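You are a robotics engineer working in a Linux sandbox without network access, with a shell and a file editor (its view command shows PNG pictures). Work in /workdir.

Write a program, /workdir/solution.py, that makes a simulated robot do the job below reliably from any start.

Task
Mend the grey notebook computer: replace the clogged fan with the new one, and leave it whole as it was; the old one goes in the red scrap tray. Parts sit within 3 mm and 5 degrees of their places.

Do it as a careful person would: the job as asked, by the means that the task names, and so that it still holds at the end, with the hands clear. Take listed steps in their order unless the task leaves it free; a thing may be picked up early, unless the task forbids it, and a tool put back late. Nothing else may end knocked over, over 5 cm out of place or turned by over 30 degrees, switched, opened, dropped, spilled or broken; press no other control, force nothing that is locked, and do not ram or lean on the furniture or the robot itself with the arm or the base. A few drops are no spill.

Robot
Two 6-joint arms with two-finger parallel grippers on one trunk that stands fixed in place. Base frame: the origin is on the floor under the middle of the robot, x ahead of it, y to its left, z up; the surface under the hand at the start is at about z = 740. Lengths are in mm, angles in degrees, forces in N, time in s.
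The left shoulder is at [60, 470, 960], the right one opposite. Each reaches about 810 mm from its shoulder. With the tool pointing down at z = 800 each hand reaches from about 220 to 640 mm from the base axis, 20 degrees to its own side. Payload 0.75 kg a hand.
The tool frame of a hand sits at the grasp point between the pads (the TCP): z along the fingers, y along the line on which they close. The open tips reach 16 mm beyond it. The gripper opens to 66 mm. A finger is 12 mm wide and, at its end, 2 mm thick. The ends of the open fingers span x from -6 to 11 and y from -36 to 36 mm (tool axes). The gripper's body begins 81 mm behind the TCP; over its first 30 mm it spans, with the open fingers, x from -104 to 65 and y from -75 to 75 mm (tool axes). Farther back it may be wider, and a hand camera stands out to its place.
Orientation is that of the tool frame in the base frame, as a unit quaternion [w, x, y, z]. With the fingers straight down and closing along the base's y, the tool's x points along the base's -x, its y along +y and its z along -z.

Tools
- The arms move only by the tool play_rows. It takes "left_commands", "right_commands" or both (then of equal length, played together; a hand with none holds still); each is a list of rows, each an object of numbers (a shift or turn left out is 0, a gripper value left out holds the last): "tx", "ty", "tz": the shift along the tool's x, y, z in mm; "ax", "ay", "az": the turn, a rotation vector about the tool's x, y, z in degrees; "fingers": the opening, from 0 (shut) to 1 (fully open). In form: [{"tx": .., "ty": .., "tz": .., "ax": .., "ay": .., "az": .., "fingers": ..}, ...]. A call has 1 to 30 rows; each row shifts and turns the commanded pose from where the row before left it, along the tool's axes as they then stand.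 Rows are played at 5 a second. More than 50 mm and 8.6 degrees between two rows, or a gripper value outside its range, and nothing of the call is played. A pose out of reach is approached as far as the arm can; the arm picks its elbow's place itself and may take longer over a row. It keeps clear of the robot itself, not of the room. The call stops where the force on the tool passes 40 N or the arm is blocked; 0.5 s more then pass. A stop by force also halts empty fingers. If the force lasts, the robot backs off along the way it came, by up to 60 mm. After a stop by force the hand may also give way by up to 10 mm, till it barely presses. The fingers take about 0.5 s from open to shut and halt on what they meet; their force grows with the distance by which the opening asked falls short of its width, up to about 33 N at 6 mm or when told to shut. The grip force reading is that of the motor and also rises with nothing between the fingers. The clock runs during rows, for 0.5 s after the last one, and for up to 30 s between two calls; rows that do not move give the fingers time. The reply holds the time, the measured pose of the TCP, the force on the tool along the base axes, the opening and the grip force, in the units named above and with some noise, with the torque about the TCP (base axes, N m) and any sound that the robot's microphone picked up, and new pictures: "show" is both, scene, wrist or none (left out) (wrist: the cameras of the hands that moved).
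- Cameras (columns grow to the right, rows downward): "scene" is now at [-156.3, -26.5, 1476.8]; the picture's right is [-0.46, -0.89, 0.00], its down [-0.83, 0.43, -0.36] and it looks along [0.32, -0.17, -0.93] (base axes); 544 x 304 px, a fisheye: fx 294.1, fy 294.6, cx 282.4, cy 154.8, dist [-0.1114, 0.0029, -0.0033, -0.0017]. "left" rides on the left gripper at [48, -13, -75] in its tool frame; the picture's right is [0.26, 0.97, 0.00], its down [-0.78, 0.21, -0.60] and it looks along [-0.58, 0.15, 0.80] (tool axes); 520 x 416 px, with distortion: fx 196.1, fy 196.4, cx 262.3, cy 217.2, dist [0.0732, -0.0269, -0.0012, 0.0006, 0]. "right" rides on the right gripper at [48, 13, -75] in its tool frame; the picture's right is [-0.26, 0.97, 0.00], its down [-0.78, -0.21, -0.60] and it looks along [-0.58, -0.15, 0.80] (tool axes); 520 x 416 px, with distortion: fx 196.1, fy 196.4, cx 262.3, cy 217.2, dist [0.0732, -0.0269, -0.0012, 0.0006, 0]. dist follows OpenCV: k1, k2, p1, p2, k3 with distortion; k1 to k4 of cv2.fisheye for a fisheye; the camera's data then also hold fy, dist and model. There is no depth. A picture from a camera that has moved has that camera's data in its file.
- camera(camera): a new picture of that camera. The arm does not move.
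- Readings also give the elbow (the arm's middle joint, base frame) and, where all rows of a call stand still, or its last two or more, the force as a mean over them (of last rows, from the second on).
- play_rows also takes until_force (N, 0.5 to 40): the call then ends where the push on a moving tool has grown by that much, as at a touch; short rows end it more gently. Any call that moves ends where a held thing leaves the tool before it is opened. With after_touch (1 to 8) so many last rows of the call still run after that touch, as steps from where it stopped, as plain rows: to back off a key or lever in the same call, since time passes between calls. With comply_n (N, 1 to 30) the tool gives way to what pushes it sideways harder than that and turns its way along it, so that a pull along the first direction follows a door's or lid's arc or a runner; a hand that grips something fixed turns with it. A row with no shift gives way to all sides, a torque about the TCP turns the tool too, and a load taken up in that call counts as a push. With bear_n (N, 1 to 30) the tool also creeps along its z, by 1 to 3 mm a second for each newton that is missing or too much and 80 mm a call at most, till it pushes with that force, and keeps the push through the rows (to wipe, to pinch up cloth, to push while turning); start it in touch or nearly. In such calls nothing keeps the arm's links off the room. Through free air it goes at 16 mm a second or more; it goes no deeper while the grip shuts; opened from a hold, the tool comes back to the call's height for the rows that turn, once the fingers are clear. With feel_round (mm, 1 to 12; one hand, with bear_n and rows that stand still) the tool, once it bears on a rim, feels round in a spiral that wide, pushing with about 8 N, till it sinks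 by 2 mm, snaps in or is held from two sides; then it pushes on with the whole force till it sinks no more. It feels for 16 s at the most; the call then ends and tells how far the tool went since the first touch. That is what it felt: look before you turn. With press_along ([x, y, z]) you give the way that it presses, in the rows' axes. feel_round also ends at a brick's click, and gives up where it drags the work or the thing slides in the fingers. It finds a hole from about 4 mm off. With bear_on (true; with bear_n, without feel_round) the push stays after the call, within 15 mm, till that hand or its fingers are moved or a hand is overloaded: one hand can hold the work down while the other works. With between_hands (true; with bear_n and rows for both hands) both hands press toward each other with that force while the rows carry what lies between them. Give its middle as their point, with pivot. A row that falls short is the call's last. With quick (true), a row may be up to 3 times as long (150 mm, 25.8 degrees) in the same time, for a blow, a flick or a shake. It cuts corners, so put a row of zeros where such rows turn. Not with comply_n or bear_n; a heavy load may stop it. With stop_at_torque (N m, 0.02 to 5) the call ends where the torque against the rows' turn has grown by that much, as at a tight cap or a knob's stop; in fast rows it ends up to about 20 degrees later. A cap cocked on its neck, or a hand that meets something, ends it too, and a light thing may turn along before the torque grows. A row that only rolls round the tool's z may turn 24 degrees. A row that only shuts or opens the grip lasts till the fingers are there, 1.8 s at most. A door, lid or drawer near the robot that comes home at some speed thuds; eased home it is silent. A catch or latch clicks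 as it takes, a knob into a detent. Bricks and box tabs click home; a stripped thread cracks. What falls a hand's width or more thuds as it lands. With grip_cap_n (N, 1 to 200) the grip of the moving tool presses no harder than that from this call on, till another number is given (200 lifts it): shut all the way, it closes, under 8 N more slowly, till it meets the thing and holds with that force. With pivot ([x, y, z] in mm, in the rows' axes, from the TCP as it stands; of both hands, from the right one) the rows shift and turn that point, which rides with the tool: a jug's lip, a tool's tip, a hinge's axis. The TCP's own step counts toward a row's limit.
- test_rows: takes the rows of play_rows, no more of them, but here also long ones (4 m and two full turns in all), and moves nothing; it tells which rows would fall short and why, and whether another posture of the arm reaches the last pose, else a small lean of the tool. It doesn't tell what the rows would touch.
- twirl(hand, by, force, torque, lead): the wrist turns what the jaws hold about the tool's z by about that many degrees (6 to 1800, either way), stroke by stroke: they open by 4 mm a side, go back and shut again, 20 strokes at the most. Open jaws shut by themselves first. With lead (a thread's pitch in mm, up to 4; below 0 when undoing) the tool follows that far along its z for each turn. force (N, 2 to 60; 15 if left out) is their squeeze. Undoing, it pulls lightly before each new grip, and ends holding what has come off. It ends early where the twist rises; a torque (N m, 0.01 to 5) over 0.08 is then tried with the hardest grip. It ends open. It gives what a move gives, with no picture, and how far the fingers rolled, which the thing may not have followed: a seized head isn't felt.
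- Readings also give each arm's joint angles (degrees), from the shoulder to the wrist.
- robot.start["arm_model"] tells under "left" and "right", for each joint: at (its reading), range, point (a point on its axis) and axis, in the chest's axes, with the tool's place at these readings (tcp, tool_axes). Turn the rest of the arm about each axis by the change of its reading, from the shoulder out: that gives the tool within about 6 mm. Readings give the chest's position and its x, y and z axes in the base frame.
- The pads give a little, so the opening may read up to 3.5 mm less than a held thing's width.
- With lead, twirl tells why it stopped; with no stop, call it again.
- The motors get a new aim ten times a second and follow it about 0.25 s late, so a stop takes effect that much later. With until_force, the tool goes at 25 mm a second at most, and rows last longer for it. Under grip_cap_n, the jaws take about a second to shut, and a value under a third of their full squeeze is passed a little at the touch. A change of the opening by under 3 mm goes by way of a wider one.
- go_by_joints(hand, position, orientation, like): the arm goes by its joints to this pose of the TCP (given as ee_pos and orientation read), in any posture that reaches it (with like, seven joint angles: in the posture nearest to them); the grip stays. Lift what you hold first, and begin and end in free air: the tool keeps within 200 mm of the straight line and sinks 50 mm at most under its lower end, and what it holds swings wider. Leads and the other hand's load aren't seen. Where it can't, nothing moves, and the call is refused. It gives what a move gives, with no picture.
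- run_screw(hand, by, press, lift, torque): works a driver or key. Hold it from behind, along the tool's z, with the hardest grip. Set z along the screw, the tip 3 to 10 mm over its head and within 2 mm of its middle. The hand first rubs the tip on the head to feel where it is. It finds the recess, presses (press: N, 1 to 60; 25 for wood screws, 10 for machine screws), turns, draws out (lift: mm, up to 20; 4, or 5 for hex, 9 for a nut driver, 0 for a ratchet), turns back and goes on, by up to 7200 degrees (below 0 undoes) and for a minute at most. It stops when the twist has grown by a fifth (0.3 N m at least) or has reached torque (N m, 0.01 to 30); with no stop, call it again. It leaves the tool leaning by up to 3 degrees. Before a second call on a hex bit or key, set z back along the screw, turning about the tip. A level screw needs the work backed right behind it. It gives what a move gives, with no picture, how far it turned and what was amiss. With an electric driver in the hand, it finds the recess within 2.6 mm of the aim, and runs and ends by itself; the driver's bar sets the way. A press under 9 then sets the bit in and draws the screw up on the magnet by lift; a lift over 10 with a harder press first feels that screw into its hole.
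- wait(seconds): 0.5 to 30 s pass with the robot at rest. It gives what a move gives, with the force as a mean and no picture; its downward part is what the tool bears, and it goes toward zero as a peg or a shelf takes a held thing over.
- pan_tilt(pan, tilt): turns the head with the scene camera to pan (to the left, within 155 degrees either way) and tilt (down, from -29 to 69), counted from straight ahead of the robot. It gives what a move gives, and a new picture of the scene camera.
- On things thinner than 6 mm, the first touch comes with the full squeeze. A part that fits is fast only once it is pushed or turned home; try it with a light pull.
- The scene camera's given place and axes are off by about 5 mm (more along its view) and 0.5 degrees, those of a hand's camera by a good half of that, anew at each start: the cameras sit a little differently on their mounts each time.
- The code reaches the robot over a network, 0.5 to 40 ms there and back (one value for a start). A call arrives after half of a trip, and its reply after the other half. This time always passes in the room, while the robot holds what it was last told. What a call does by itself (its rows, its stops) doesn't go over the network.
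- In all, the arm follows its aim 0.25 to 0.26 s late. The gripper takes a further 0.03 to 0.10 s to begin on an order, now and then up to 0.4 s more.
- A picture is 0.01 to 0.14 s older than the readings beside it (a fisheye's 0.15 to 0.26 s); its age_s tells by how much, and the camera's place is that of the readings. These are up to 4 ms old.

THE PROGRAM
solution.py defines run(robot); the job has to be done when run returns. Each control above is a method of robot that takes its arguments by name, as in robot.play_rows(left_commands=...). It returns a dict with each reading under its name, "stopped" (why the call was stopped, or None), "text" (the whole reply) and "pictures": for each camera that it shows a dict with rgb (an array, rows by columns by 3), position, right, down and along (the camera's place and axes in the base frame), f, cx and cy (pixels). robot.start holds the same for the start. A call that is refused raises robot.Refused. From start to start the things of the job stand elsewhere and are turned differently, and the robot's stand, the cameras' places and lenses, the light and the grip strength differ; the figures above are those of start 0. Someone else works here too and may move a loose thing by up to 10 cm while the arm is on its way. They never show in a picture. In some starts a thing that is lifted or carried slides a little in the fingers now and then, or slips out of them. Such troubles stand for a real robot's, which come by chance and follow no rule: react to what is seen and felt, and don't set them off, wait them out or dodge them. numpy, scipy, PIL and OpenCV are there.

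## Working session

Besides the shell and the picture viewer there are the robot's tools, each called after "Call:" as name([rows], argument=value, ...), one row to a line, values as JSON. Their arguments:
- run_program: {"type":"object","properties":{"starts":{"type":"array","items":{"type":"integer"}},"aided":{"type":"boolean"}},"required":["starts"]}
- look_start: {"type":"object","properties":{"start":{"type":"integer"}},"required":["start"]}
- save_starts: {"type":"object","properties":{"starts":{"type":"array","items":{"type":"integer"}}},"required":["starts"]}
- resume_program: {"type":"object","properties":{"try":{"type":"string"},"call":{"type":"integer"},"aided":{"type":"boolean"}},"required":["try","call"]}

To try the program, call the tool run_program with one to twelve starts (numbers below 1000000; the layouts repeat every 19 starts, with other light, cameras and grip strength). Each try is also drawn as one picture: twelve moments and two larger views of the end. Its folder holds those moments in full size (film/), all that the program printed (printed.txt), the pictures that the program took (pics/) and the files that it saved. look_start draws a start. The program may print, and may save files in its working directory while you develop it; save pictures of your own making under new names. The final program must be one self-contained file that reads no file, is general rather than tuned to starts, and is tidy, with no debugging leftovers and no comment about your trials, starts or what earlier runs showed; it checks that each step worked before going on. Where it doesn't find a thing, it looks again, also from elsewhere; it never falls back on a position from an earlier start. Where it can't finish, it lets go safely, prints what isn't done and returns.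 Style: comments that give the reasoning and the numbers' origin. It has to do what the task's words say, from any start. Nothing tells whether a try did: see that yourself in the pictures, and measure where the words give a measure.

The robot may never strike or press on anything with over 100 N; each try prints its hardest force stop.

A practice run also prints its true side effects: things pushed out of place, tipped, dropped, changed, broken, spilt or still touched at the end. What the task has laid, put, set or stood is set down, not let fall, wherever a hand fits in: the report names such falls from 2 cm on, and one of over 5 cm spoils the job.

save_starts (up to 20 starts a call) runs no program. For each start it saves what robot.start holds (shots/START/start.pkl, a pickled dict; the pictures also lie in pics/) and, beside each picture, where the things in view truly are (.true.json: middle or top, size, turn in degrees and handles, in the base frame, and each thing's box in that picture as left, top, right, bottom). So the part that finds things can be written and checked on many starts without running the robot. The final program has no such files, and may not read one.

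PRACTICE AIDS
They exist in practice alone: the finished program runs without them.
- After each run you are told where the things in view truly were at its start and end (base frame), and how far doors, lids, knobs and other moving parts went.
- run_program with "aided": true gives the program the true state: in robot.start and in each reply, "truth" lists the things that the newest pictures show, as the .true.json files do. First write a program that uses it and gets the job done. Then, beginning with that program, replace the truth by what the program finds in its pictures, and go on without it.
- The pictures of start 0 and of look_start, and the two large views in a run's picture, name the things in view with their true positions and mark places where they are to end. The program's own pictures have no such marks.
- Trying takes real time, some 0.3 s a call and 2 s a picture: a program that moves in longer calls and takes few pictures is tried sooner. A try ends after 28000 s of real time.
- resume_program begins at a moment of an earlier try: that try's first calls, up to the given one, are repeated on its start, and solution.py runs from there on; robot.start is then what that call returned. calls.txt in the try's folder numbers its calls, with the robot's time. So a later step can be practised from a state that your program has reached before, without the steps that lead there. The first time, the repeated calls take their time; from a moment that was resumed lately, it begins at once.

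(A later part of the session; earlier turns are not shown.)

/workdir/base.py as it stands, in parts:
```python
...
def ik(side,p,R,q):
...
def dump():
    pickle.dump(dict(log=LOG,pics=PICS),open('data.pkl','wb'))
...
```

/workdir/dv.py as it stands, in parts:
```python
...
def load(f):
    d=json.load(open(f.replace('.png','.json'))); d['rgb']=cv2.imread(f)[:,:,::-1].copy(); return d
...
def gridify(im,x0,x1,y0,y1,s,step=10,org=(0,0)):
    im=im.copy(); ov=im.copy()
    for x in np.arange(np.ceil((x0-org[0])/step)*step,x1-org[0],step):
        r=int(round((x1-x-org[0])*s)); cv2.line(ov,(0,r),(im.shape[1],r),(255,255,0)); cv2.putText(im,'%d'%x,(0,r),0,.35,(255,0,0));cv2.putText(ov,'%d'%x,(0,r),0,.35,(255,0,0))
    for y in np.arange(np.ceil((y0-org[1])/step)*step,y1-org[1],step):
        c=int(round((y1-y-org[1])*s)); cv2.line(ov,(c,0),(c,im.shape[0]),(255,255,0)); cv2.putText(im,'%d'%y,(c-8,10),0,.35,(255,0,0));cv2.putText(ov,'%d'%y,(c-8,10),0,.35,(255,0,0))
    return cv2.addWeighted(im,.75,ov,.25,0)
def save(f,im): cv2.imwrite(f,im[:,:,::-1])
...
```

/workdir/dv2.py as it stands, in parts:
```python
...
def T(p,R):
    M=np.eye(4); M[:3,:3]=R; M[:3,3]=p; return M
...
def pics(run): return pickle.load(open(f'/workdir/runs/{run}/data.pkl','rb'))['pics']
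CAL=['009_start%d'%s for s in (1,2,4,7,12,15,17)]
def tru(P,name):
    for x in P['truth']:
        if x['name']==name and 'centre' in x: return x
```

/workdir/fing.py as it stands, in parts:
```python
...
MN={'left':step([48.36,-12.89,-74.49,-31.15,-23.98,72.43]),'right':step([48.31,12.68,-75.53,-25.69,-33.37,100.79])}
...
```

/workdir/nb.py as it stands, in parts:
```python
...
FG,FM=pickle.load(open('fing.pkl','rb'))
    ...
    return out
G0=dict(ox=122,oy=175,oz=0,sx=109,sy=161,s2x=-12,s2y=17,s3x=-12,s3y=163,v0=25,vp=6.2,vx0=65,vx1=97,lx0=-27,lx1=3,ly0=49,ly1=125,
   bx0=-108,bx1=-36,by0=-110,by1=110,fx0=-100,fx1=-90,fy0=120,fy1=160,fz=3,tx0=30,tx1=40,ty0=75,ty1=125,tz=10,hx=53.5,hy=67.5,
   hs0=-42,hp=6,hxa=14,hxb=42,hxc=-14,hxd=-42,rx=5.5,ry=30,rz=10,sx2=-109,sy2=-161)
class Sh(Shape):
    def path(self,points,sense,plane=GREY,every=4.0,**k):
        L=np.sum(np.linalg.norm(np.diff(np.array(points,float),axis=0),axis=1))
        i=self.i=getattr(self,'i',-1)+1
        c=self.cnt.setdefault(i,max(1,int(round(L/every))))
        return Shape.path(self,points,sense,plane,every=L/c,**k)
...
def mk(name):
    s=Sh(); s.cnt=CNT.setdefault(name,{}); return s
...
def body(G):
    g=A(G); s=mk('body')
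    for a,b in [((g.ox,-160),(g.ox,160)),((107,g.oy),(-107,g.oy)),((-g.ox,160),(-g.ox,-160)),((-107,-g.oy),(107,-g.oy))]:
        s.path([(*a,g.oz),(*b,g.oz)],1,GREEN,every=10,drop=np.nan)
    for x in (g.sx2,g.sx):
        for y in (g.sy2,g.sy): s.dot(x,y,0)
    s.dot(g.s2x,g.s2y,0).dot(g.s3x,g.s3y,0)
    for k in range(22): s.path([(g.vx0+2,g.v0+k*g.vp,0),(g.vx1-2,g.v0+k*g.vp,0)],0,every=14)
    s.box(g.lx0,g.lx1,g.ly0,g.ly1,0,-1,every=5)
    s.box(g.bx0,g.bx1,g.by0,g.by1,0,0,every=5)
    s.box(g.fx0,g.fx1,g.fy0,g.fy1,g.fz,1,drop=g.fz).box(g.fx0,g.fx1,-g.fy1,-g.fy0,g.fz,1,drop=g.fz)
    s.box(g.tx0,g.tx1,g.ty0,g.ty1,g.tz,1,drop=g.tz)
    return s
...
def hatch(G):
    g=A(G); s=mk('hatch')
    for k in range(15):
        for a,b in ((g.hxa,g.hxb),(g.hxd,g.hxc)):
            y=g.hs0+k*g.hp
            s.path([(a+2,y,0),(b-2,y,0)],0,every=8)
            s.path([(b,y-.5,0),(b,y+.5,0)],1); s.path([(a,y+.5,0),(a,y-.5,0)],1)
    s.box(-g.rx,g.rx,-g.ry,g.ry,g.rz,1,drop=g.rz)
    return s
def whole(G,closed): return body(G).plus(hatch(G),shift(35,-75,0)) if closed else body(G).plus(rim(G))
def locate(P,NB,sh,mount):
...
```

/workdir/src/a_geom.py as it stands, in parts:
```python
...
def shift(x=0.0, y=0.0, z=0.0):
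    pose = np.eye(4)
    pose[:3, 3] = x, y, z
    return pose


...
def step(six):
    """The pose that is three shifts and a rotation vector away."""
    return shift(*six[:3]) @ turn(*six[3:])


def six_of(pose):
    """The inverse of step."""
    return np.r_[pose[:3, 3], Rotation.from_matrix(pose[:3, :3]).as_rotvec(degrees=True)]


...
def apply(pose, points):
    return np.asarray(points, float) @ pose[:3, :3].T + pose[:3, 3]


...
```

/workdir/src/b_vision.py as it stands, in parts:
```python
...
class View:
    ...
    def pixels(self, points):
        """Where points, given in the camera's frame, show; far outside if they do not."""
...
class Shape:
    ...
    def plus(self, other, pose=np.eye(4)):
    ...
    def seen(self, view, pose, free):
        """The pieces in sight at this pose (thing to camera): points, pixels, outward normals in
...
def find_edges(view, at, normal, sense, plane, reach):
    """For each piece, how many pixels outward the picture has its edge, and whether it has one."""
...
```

View /workdir/pics/o.png

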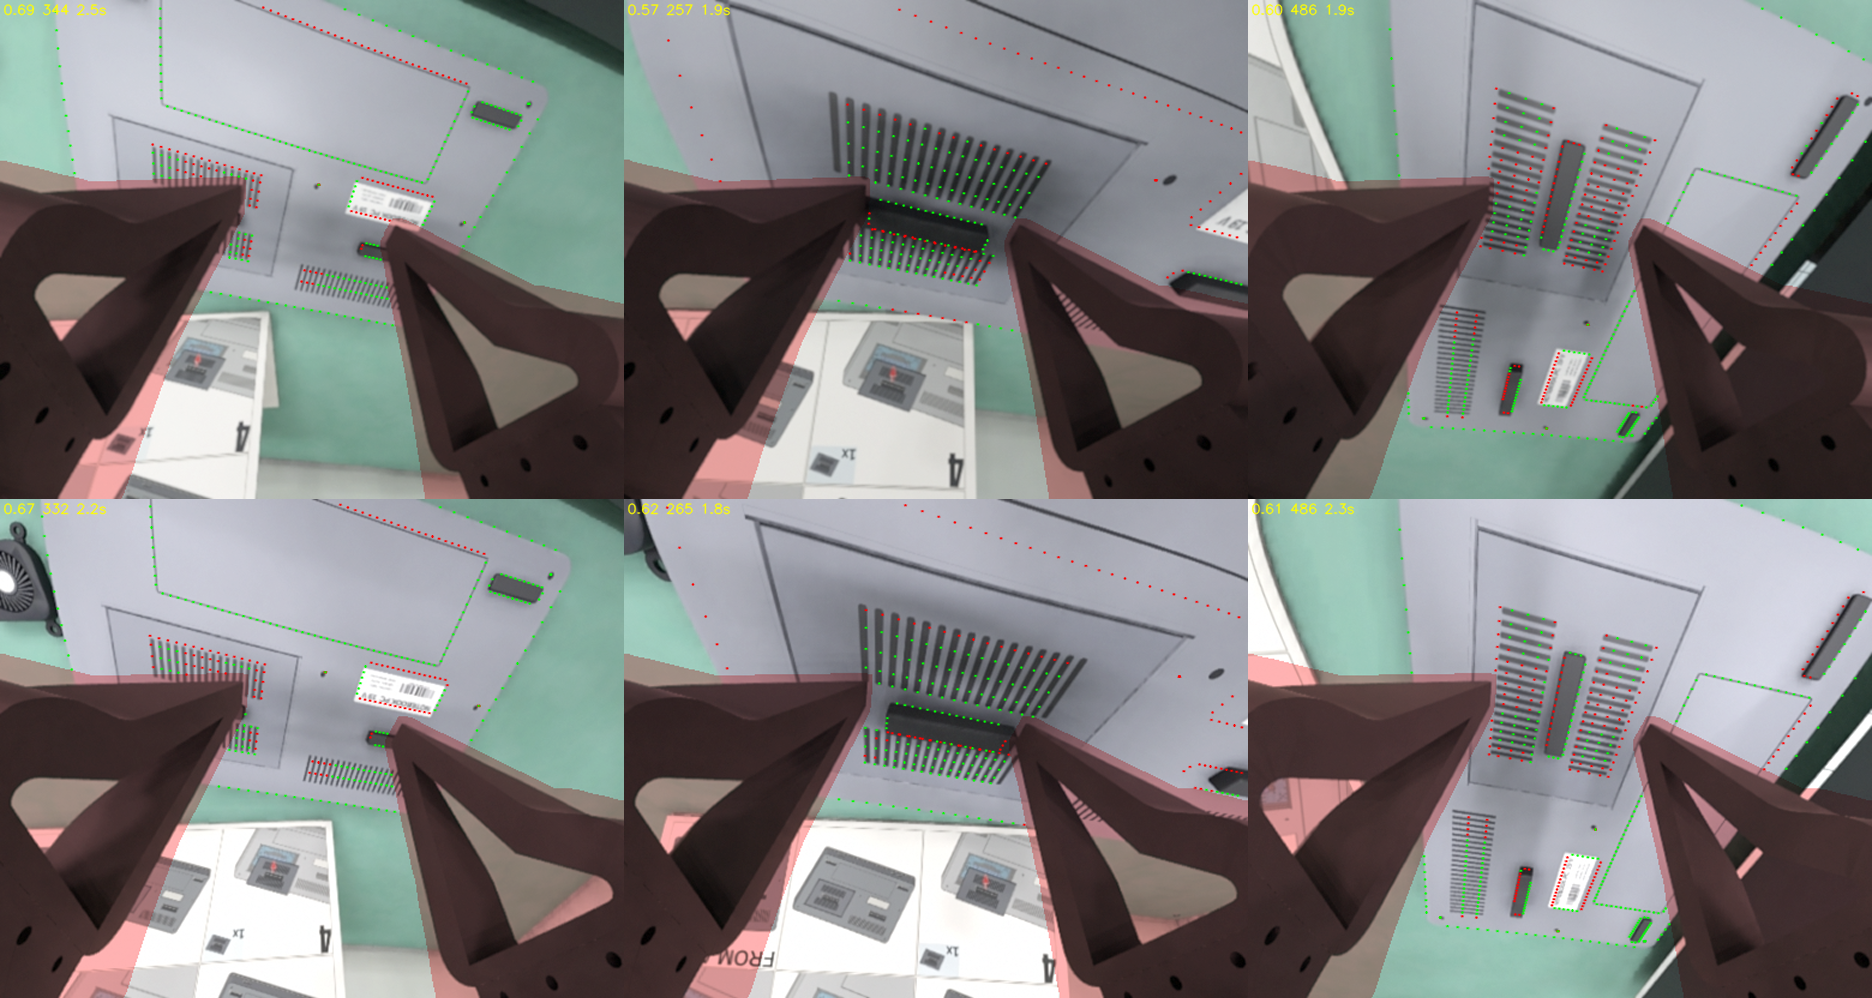

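```bash
cd /workdir; cat > ba.py <<'E'
from nb import *
def points_of(sh,pose):
    rows=sh.table; p=rows[:,:3].copy(); facing=np.sum((inv(pose)[:3,3]-p)*rows[:,6:9],1)>0
    return facing
def ba(obs,G,names,builders,reaches,prior=3.,spread=None):
    # obs: list of dict(v,pose,kind)
    G=dict(G); Gs=dict(G)
    for reach in reaches:
        shs={k:[b(G)]+[b(dict(G,**{n:G[n]+.01})) for n in names] for k,b in builders.items()}
        H=np.eye(len(names))/prior**2; b=-np.array([G[n]-Gs[n] for n in names])/prior**2; keep=[]; E=[]
        for o in obs:
            v,pose=o['v'],o['pose']; S=shs[o['kind']]; fr=o.get('free',v.free)
            pts,at,n,se,pl=S[0].seen(v,pose,fr)
            fac=points_of(S[0],pose); full=lambda s:s.table[:,:3]-np.outer(np.where(fac,np.nan_to_num(s.table[:,11]),0),[0,0,1])
            P0=full(S[0]); idx=np.array([np.argmin(np.abs(P0-p).sum(1)) for p in pts])
            off,f=find_edges(v,at,n,se,pl,reach); w=f/(1+(off/(.3*reach))**2)
            pr=lambda pose,p:np.sum(v.pixels(apply(pose,p))*n,1); u0=pr(pose,pts)
            Jp=np.column_stack([(pr(pose@step(.01*e),pts)-u0)/.01 for e in np.eye(6)])
            Jg=np.column_stack([(pr(pose,full(s)[idx])-u0)/.01 for s in S[1:]])
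            sp=np.array(o.get('spread',[50]*6),float); Pm=np.diag(1/sp**2); d0=six_of(inv(o.setdefault('pose0',pose))@pose)
            Hp=Jp.T@(Jp*w[:,None])+Pm; B=Jp.T@(Jg*w[:,None]); bp=Jp.T@(w*off)-Pm@d0; Hi=np.linalg.inv(Hp)
            H+=Jg.T@(Jg*w[:,None])-B.T@Hi@B; b+=Jg.T@(w*off)-B.T@Hi@bp; keep.append((Hi,B,bp)); o['share']=np.mean(f&(np.abs(off)<1.2)); o['rms']=np.sqrt(np.sum(w*off**2)/w.sum())
        dg=np.linalg.solve(H,b)
        for n,d in zip(names,dg): G[n]+=d
        for o,(Hi,B,bp) in zip(obs,keep): o['pose']=o['pose']@step(Hi@(bp-B@dg))
        print(reach,np.mean([o['share'] for o in obs]).round(3),np.mean([o['rms'] for o in obs]).round(3))
    print({k:round(float(x),2) for k,x in G.items()})
    return G
def ortho(v,pose,x0,x1,y0,y1,z,s,free=None):
    xs=np.arange(x1,x0,-1/s); ys=np.arange(y1,y0,-1/s)
    X=np.stack([*np.meshgrid(xs,ys,indexing='ij'),np.full((len(xs),len(ys)),z)],-1)
    u=v.pixels(apply(pose,X)).astype(np.float32)
    im=cv2.remap(v.lens['rgb'],u[...,0],u[...,1],cv2.INTER_CUBIC); m=cv2.remap(v.free if free is None else free,u[...,0],u[...,1],cv2.INTER_NEAREST)
    res=np.minimum(np.linalg.norm(np.gradient(u,axis=0),axis=-1),np.linalg.norm(np.gradient(u,axis=1),axis=-1))
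    return im,m*np.minimum(res,2)**4
from dv import gridify
if __name__=='__main__':
    obs=[]
    for r in CAL:
        nbp=[p for p in pics(r) if p['tag']=='nb']
        for i in (0,1,4,6,7,9):
            P=nbp[i]; c=tru(P,'grey notebook computer')['centre']
            v,f,tool=locate(P,shift(c[0],c[1],778),whole(G0,True),step(FM[r,P['side']])@MN[P['side']])
            print(r,i,round(f.share,2),end='; ')
            if f.share>.55: obs.append(dict(v=v,pose=f.pose,kind='c',r=r,i=i))
    for P in pics('008_start0')[-9:]:
        v,f,tool=locate(P,shift(340,175,778),whole(G0,False),MN['left']); print(round(f.share,2),end='; ')
        if f.share>.45: obs.append(dict(v=v,pose=f.pose,kind='o',r='0'))
    for o in obs: o['v'].lens.pop('truth')
    pickle.dump(obs,open('obs_nb.pkl','wb'))
    names=[k for k in G0 if k not in('hx','hy')]
    G=ba(obs,G0,names,dict(c=lambda G:whole(G,True),o=lambda G:whole(G,False)),(6,6,5,4,3,3,2,2))
    pickle.dump((G,[o['pose'] for o in obs]),open('G_nb.pkl','wb'))
    acc=0;W=0
    for o in obs:
        if o['kind']=='c':
            im,w=ortho(o['v'],o['pose'],-130,130,-185,185,0,5); acc=acc+im*w[...,None]; W=W+w
    im=(acc/(W[...,None]+1e-9)).astype(np.uint8); save('pics/o.png',gridify(im,-130,130,-185,185,5,10))
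E
python3 ba.py
```

```text
009_start1 0 0.69; 009_start1 1 0.59; 009_start1 4 0.6; 009_start1 6 0.69; 009_start1 7 0.82; 009_start1 9 0.71; 009_start2 0 0.67; 009_start2 1 0.52; 009_start2 4 0.61; 009_start2 6 0.66; 009_start2 7 0.77; 009_start2 9 0.78; 009_start4 0 0.68; 009_start4 1 0.63; 009_start4 4 0.61; 009_start4 6 0.67; 009_start4 7 0.79; 009_start4 9 0.68; 009_start7 0 0.68; 009_start7 1 0.64; 009_start7 4 0.6; 009_start7 6 0.68; 009_start7 7 0.81; 009_start7 9 0.72; 009_start12 0 0.67; 009_start12 1 0.65; 009_start12 4 0.61; 009_start12 6 0.69; 009_start12 7 0.82; 009_start12 9 0.72; 009_start15 0 0.66; 009_start15 1 0.59; 009_start15 4 0.61; 009_start15 6 0.68; 009_start15 7 0.79; 009_start15 9 0.7; 009_start17 0 0.65; 009_start17 1 0.56; 009_start17 4 0.67; 009_start17 6 0.64; 009_start17 7 0.76; 009_start17 9 0.78; 0.76; 0.79; 0.95; 0.89; 0.73; 0.72; 0.94; 0.93; 0.92; 6 0.708 0.919
6 0.882 0.581
5 0.905 0.469
4 0.908 0.414
3 0.914 0.349
3 0.919 0.337
2 0.924 0.261
2 0.92 0.256
{'ox': 122.26, 'oy': 175.51, 'oz': -0.8, 'sx': 106.58, 'sy': 160.74, 's2x': -10.63, 's2y': 15.4, 's3x': -10.39, 's3y': 160.85, 'v0': 27.34, 'vp': 6.03, 'vx0': 65.0, 'vx1': 97.0, 'lx0': -22.58, 'lx1': 6.0, 'ly0': 47.76, 'ly1': 123.61, 'bx0': -106.65, 'bx1': -36.36, 'by0': -109.53, 'by1': 109.4, 'fx0': -100.62, 'fx1': -91.07, 'fy0': 118.86, 'fy1': 158.74, 'fz': 2.69, 'tx0': 29.32, 'tx1': 40.93, 'ty0': 71.36, 'ty1': 130.7, 'tz': 8.79, 'hx': 53.5, 'hy': 67.5, 'hs0': -41.57, 'hp': 5.88, 'hxa': 12.86, 'hxb': 40.46, 'hxc': -12.93, 'hxd': -40.54, 'rx': 6.03, 'ry': 30.29, 'rz': 8.32, 'sx2': -108.84, 'sy2': -161.9}
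```

View /workdir/pics/o.png

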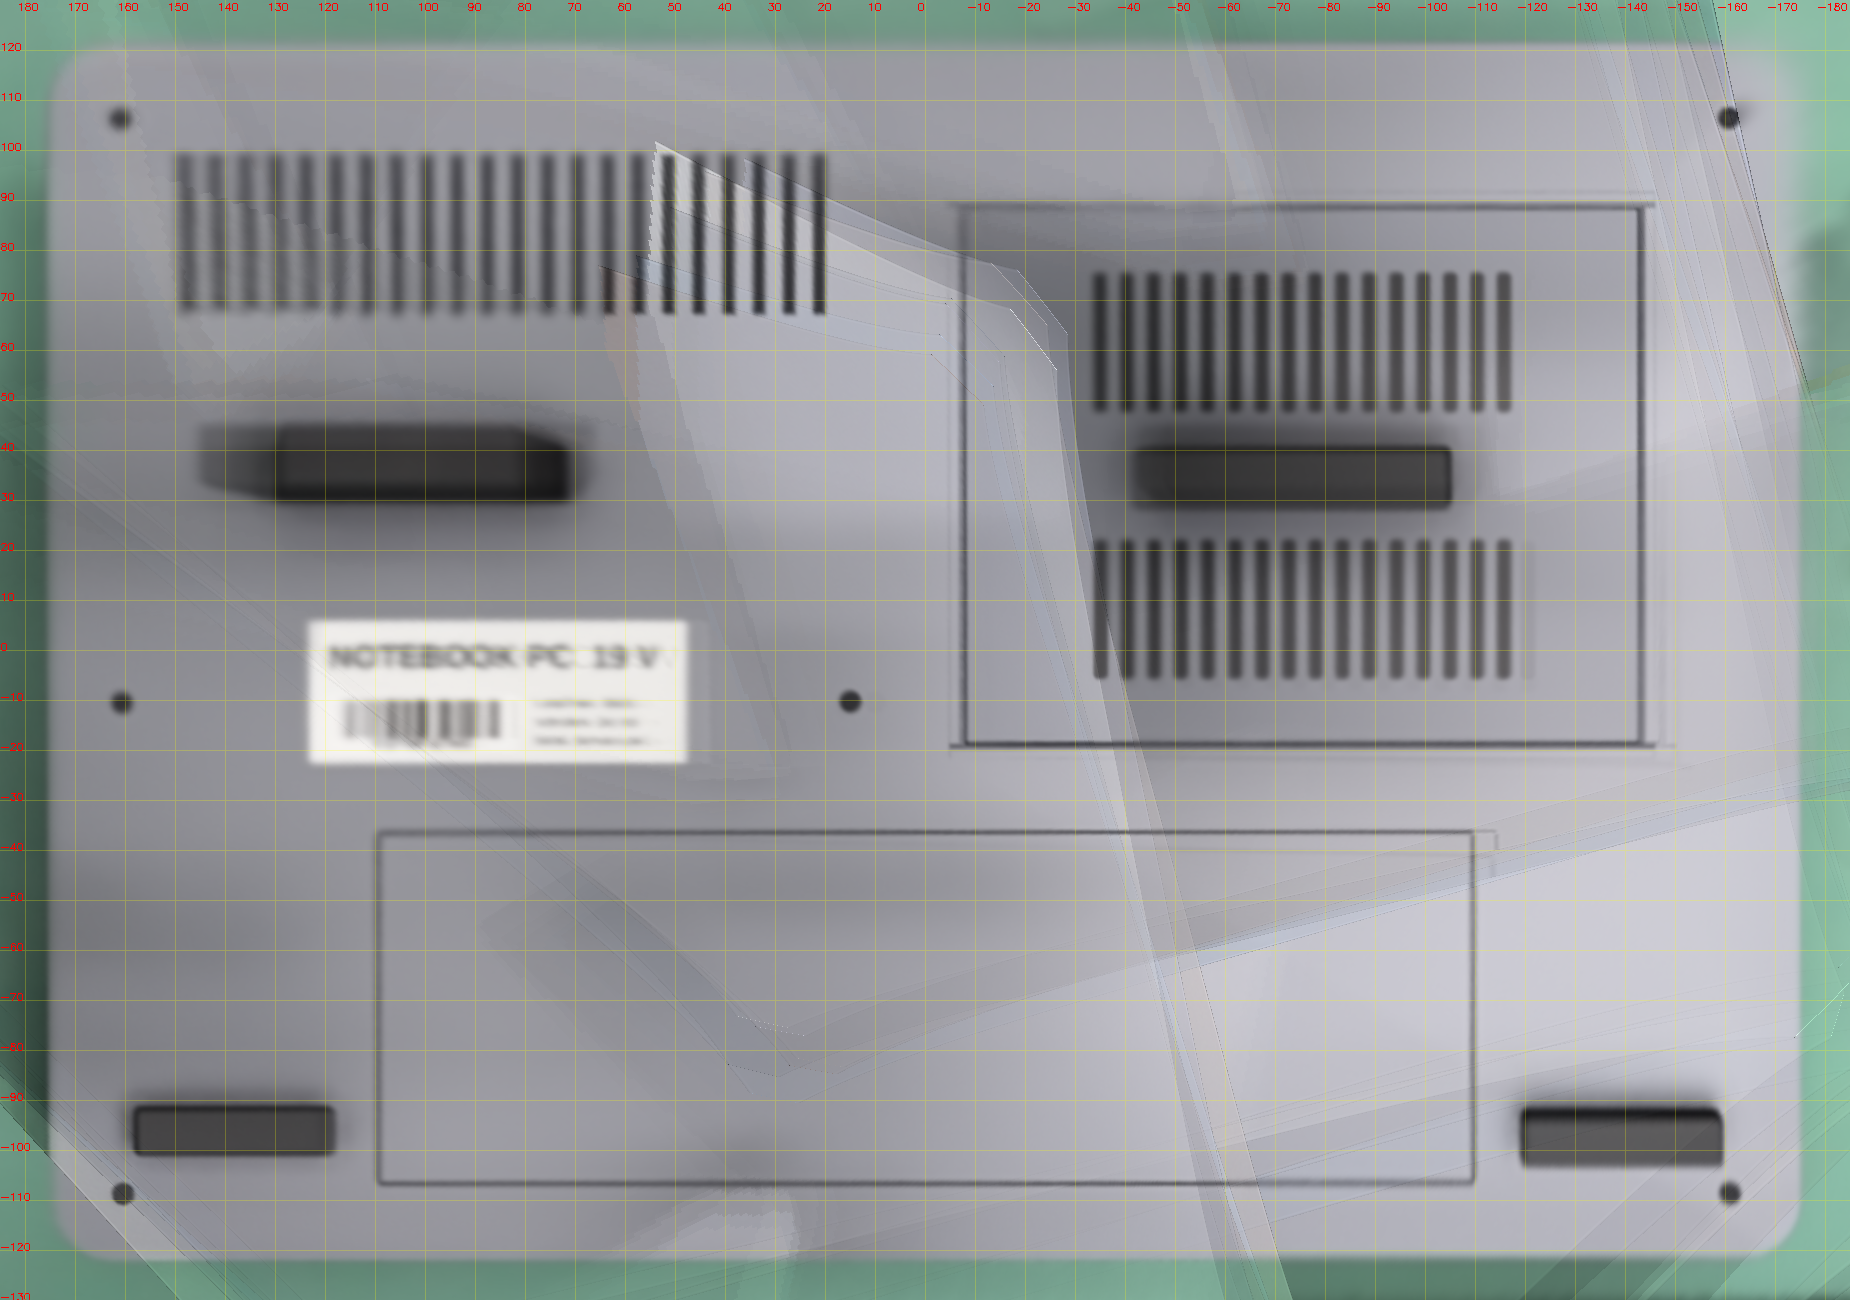

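```bash
cd /workdir; python3 - <<'E'
import re
s=open('nb.py').read()
i=s.index('G0=dict('); j=s.index('class Sh')
s=s[:i]+"""G0={'ox': 122, 'oy': 175, 'oz': -0.5, 'sx': 106.58, 'sy': 160.74, 's2x': -10.63, 's2y': 15.4, 's3x': -10.39, 's3y': 160.85, 'v0': 21.3, 'vp': 6.03, 'vx0': 67.3, 'vx1': 99.3, 'lx0': -22.58, 'lx1': 6.0, 'ly0': 47.76, 'ly1': 123.61, 'bx0': -106.65, 'bx1': -36.36, 'by0': -109.53, 'by1': 109.4, 'fx0': -100.62, 'fx1': -91.07, 'fy0': 118.86, 'fy1': 158.74, 'fz': 2.69, 'tx0': 29.32, 'tx1': 40.93, 'ty0': 71.36, 'ty1': 130.7, 'tz': 8.79, 'hx': 53.5, 'hy': 67.5, 'hs0': -40.4, 'hp': 5.39, 'hxa': 12.86, 'hxb': 40.46, 'hxc': -12.93, 'hxd': -40.54, 'rx': 6.03, 'ry': 30.29, 'rz': 8.32, 'sx2': -108.84, 'sy2': -161,'gx':53.5,'gy':67.5}
"""+s[j:]
s=s.replace("for k in range(15):","for k in range(16):")
s=s.replace("s.path([(g.vx0+2,g.v0+k*g.vp,0),(g.vx1-2,g.v0+k*g.vp,0)],0,every=14)","""
        y=g.v0+k*g.vp; s.path([(g.vx0+2,y,0),(g.vx1-2,y,0)],0,every=14)
        if k%2==0: s.path([(g.vx1,y-.5,0),(g.vx1,y+.5,0)],1); s.path([(g.vx0,y+.5,0),(g.vx0,y-.5,0)],1)""")
s=s.replace("body(G).plus(hatch(G),shift(35,-75,0)) if","body(G).plus(hatch(G),shift(35,-75,0)).plus(mk('seam').box(-G['gx'],G['gx'],-G['gy'],G['gy'],0,0,every=6),shift(35,-75,0)) if")
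open('nb.py','w').write(s)
s=open('ba.py').read()
s=s.replace("for i in (0,1,4,6,7,9):","for i in range(10):").replace("r=r,i=i))","r=r,i=i,tool=tool,c=c,q=P['q'],qc=P['qc']))").replace("print(r,i,round(f.share,2),end='; ')","print(round(f.share,2),end=' ')").replace("f.share>.55","f.share>.7").replace("if k not in('hx','hy')","if k not in('ox','oy')").replace("(6,6,5,4,3,3,2,2)","(3,3,2,2,2)")
s=s.replace("    acc=0;W=0","    raise SystemExit\n    acc=0;W=0")
open('ba.py','w').write(s)
E
python3 ba.py; python3 - <<'E'
__name__='x'
exec(open('ba.py').read())
import base
obs=pickle.load(open('obs_nb.pkl','rb')); G,poses=pickle.load(open('G_nb.pkl','rb'))
for o,p in zip(obs,poses):
    if 'tool' in o and o['r'] in CAL[:3]:
        mount=step(FM[o['r'],'left'])@MN['left']
        true=shift(*o['c'][:2],778)@inv(p)@inv(mount); rd=o['tool']
        q0=base.ik('left',rd[:3,3],rd[:3,:3],o['q']); q1=base.ik('left',true[:3,3],true[:3,:3],o['q'])
        print(o['r'][4:],o['i'],q0.round(),'dp',true[:3,3]-rd[:3,3],'dr',six_of(true@inv(rd))[3:],'dq',q1-q0,'lag',(o['q']-o['qc']).round(1))
E
```

```text
1.0 0.99 0.77 1.0 0.99 0.96 1.0 0.98 0.86 0.87 1.0 0.99 0.9 0.99 0.99 0.97 1.0 0.97 0.89 0.98 1.0 1.0 0.91 0.99 1.0 0.97 1.0 0.98 0.88 0.85 1.0 0.99 0.92 0.99 0.99 0.97 1.0 0.98 0.91 0.9 1.0 1.0 0.9 0.99 0.99 0.97 1.0 0.98 0.9 0.92 1.0 1.0 0.91 0.99 1.0 0.98 1.0 0.98 0.83 0.9 1.0 0.99 0.91 0.99 0.99 0.97 1.0 0.98 0.91 0.97 0.98; 0.99; 0.93; 0.95; 0.9; 0.96; 0.94; 0.97; 0.95; 3 0.959 0.293
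3 0.971 0.256
2 0.973 0.227
2 0.974 0.226
2 0.973 0.225
{'ox': 122.0, 'oy': 175.0, 'oz': -1.01, 'sx': 106.34, 'sy': 160.17, 's2x': -10.69, 's2y': 15.27, 's3x': -10.03, 's3y': 159.88, 'v0': 21.18, 'vp': 6.01, 'vx0': 67.19, 'vx1': 99.13, 'lx0': -22.25, 'lx1': 6.18, 'ly0': 47.61, 'ly1': 123.22, 'bx0': -106.14, 'bx1': -35.99, 'by0': -109.13, 'by1': 109.06, 'fx0': -99.99, 'fx1': -90.54, 'fy0': 118.44, 'fy1': 158.06, 'fz': 2.87, 'tx0': 29.44, 'tx1': 40.94, 'ty0': 71.16, 'ty1': 130.44, 'tz': 8.76, 'hx': 53.05, 'hy': 67.0, 'hs0': -40.12, 'hp': 5.35, 'hxa': 12.78, 'hxb': 40.39, 'hxc': -12.77, 'hxd': -40.4, 'rx': 5.78, 'ry': 29.91, 'rz': 9.3, 'sx2': -108.2, 'sy2': -161.46, 'gx': 53.41, 'gy': 67.44}
start1 0 [48. 24. 86.  8. 77. 46.] dp [0.4  3.02 0.38] dr [0.03 0.87 0.13] dq [-0.56  0.03 -0.    0.55  0.67 -0.55] lag [-0.   0.   1.   0.3 -0.2  0.4]
start1 1 [54. 41. 71.  0. 69. 54.] dp [ 0.66  3.51 -0.68] dr [0.22 0.7  0.14] dq [-0.45 -0.02  0.18  0.45  0.43 -0.48] lag [-0.2  0.3  0.9  0.2  0.2 -0.1]
start1 2 [ 57.  40.  80. -10.  56.  62.] dp [ 1.15 -0.66 -0.95] dr [0.15 0.45 0.19] dq [-0.18  0.52 -0.84  0.43  0.66 -0.31] lag [-0.2  2.3 -0.1  0.4  0.4 -0.4]
start1 3 [54. 40. 71.  0. 69. 53.] dp [ 1.05  3.69 -0.62] dr [0.22 0.62 0.14] dq [-0.48 -0.04  0.21  0.39  0.38 -0.48] lag [ 0.1  0.3  0.6 -0.1  0.2 -0.2]
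start1 4 [ 51.  37.  79.   8.  57. 137.] dp [ 0.59  3.45 -0.77] dr [0.33 0.46 0.2 ] dq [-0.35 -0.04  0.2   0.16  0.41 -0.18] lag [ 0.3  2.6  0.  -0.4  0.1 -0.1]
start1 5 [ 51.  40.  80.   8.  54. 136.] dp [ 0.91  3.45 -0.47] dr [0.35 0.44 0.18] dq [-0.37 -0.01  0.09  0.12  0.51 -0.19] lag [ 0.1  0.6 -0.4 -0.1  0.5 -0.1]
start1 6 [ 50.  34.  76.   7.  63. 138.] dp [ 0.37  3.25 -0.7 ] dr [0.29 0.54 0.14] dq [-0.36 -0.03  0.16  0.26  0.47 -0.25] lag [-0.1  2.9  0.4  0.1 -0.  -0.2]
start1 7 [ 56.  20. 111.  -0.  49. 146.] dp [ 0.86  3.95 -0.52] dr [0.46 0.57 0.48] dq [-0.54  0.01  0.11  0.28  0.58 -0.24] lag [-0.1  2.4 -0.5 -0.   0.4 -0. ]
start1 8 [64. 36. 82.  0. 61. 64.] dp [ 1.34  3.75 -0.77] dr [0.47 0.58 0.24] dq [-0.46  0.01  0.16  0.36  0.51 -0.4 ] lag [ 0.   0.3  0.7 -0.1 -0.   0.3]
start1 9 [ 41.   5. 119.   0.  55. -19.] dp [-0.32  1.99 -0.19] dr [0.16 0.84 0.43] dq [-0.48  0.19 -0.21  0.51  0.76 -0.33] lag [ 0.2  1.7  0.1 -0.1 -0.2  0.4]
start2 0 [ 32.   8. 111.   6.  70.  29.] dp [ 2.62 -1.11 -1.89] dr [ 1.24 -1.89 -2.35] dq [ 1.23  0.11  0.04 -2.3  -1.09 -0.09] lag [-0.2  0.4  0.6  0.4 -0.3  0.4]
start2 1 [ 41.  21. 105.   0.  54.  41.] dp [ 1.51 -4.71 -1.3 ] dr [ 0.75 -2.04 -2.83] dq [ 1.29  0.25 -0.08 -2.41 -1.18 -0.09] lag [-0.4  0.2  1.   0.4 -0.  -0.5]
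start2 2 [ 45.  22. 113. -11.  38.  53.] dp [ 1.03 -8.13 -0.55] dr [ 0.63 -1.99 -2.92] dq [ 1.51  0.51 -0.42 -3.02 -0.93  0.9 ] lag [-0.4  0.3  0.   0.5 -0.  -0.4]
start2 3 [ 41.  21. 105.   0.  54.  42.] dp [ 1.69 -4.75 -1.23] dr [ 0.84 -2.21 -2.83] dq [ 1.35  0.23 -0.06 -2.62 -1.25  0.09] lag [ 0.2  2.1  0.9 -0.3 -0.4  0.4]
start2 4 [ 37.  19. 109.  11.  47. 120.] dp [ 0.21 -4.1  -1.69] dr [ 1.12 -2.2  -2.73] dq [ 1.42  0.16  0.02 -2.68 -1.28  0.18] lag [ 0.2  2.1 -0.1 -0.1  0.2 -0.1]
start2 5 [ 37.  23. 110.  12.  42. 118.] dp [ 0.02 -4.66 -1.8 ] dr [ 0.96 -2.11 -2.89] dq [ 1.41  0.22 -0.05 -2.58 -1.3   0.1 ] lag [ 0.1  0.1  0.   0.2  0.2 -0.2]
start2 6 [ 37.  15. 106.  10.  53. 121.] dp [ 0.6  -3.4  -1.83] dr [ 1.22 -2.24 -2.4 ] dq [ 1.37  0.11  0.11 -2.63 -1.3   0.17] lag [-0.4  2.5  0.4  0.3 -0.2 -0.5]
start2 7 [ 39.   4. 136.  -0.  40. 129.] dp [ 2.32 -4.35 -0.89] dr [ 0.59 -1.64 -3.08] dq [ 1.45  0.36 -0.21 -2.36 -1.05  0.2 ] lag [-0.1  1.4 -0.1  0.1  0.3 -0.1]
start2 8 [ 53.  17. 117.   0.  46.  53.] dp [ 0.75 -6.53 -1.42] dr [ 0.28 -1.98 -3.06] dq [ 1.48  0.53 -0.48 -2.47 -0.98  0.14] lag [-0.2 -0.   0.9  0.1 -0.2  0.2]
start2 9 [ 15.  -7. 134.  -0.  52. -45.] dp [ 2.11 -1.11 -0.31] dr [ 1.78 -1.36 -2.7 ] dq [ 1.68 -0.06  0.18 -2.66 -0.94  0.62] lag [-0.2  1.5  0.2  0.1 -0.1 -0.2]
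start4 0 [43. 18. 96.  7. 74. 41.] dp [ 1.21  2.17 -0.11] dr [ 1.44 -0.48  0.78] dq [ 0.26  0.22 -0.36 -1.28  0.61  1.64] lag [-0.   0.1  0.8 -0.1 -0.2  0.4]
start4 1 [50. 33. 85.  0. 63. 50.] dp [0.72 0.94 0.18] dr [ 1.02 -0.68  0.68] dq [ 0.35  0.16 -0.31 -1.31  0.52  1.64] lag [-0.3  0.4  0.7  0.3  0.1 -0.6]
start4 2 [ 54.  33.  93. -10.  49.  60.] dp [ 1.1  -0.19  0.88] dr [ 0.37 -0.72  0.46] dq [ 0.27  0.04 -0.18 -1.12  0.21  1.37] lag [-0.2  0.3 -0.1  0.4  0.3 -0.2]
start4 3 [50. 33. 85.  0. 62. 50.] dp [ 1.19  0.58 -0.33] dr [ 1.   -0.81  0.66] dq [ 0.37  0.24 -0.35 -1.41  0.37  1.69] lag [ 0.   0.6  1.1  0.2 -0.6 -0. ]
start4 4 [ 47.  30.  91.   9.  53. 132.] dp [-1.14  1.13 -0.75] dr [ 1.15 -0.43  0.6 ] dq [ 0.51  0.03 -0.02 -1.56  0.34  1.97] lag [ 0.2  2.5  0.1 -0.2  0.  -0.1]
start4 5 [ 47.  33.  91.   9.  49. 131.] dp [-1.28  0.67 -0.44] dr [ 1.12 -0.38  0.43] dq [ 0.53  0.04 -0.12 -1.58  0.44  1.93] lag [ 0.2  0.4 -0.3 -0.4  0.5  0.4]
start4 6 [ 47.  27.  88.   8.  59. 133.] dp [-0.59  1.71 -0.74] dr [ 1.17 -0.45  0.77] dq [ 0.43  0.    0.02 -1.5   0.34  1.87] lag [ 0.1  2.6  0.6  0.  -0.   0.2]
start4 7 [ 51.  14. 121.   0.  45. 141.] dp [0.63 1.22 0.25] dr [ 0.92 -0.45  0.41] dq [ 0.33  0.1  -0.23 -1.31  0.57  1.66] lag [-0.3  1.6  0.2  0.4  0.  -0.6]
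start4 8 [61. 29. 96. -0. 55. 61.] dp [1.35 0.43 0.48] dr [ 0.78 -0.72  0.51] dq [ 0.27  0.18 -0.43 -1.23  0.61  1.48] lag [ 0.   0.1  1.2  0.  -0.9  0.5]
start4 9 [ 34.   0. 125.   0.  54. -27.] dp [0.71 0.33 0.01] dr [ 1.29 -0.13  0.69] dq [ 0.62  0.43 -0.53 -1.4   0.74  2.13] lag [ 0.2  1.6  0.1  0.  -0.3  0.2]
```

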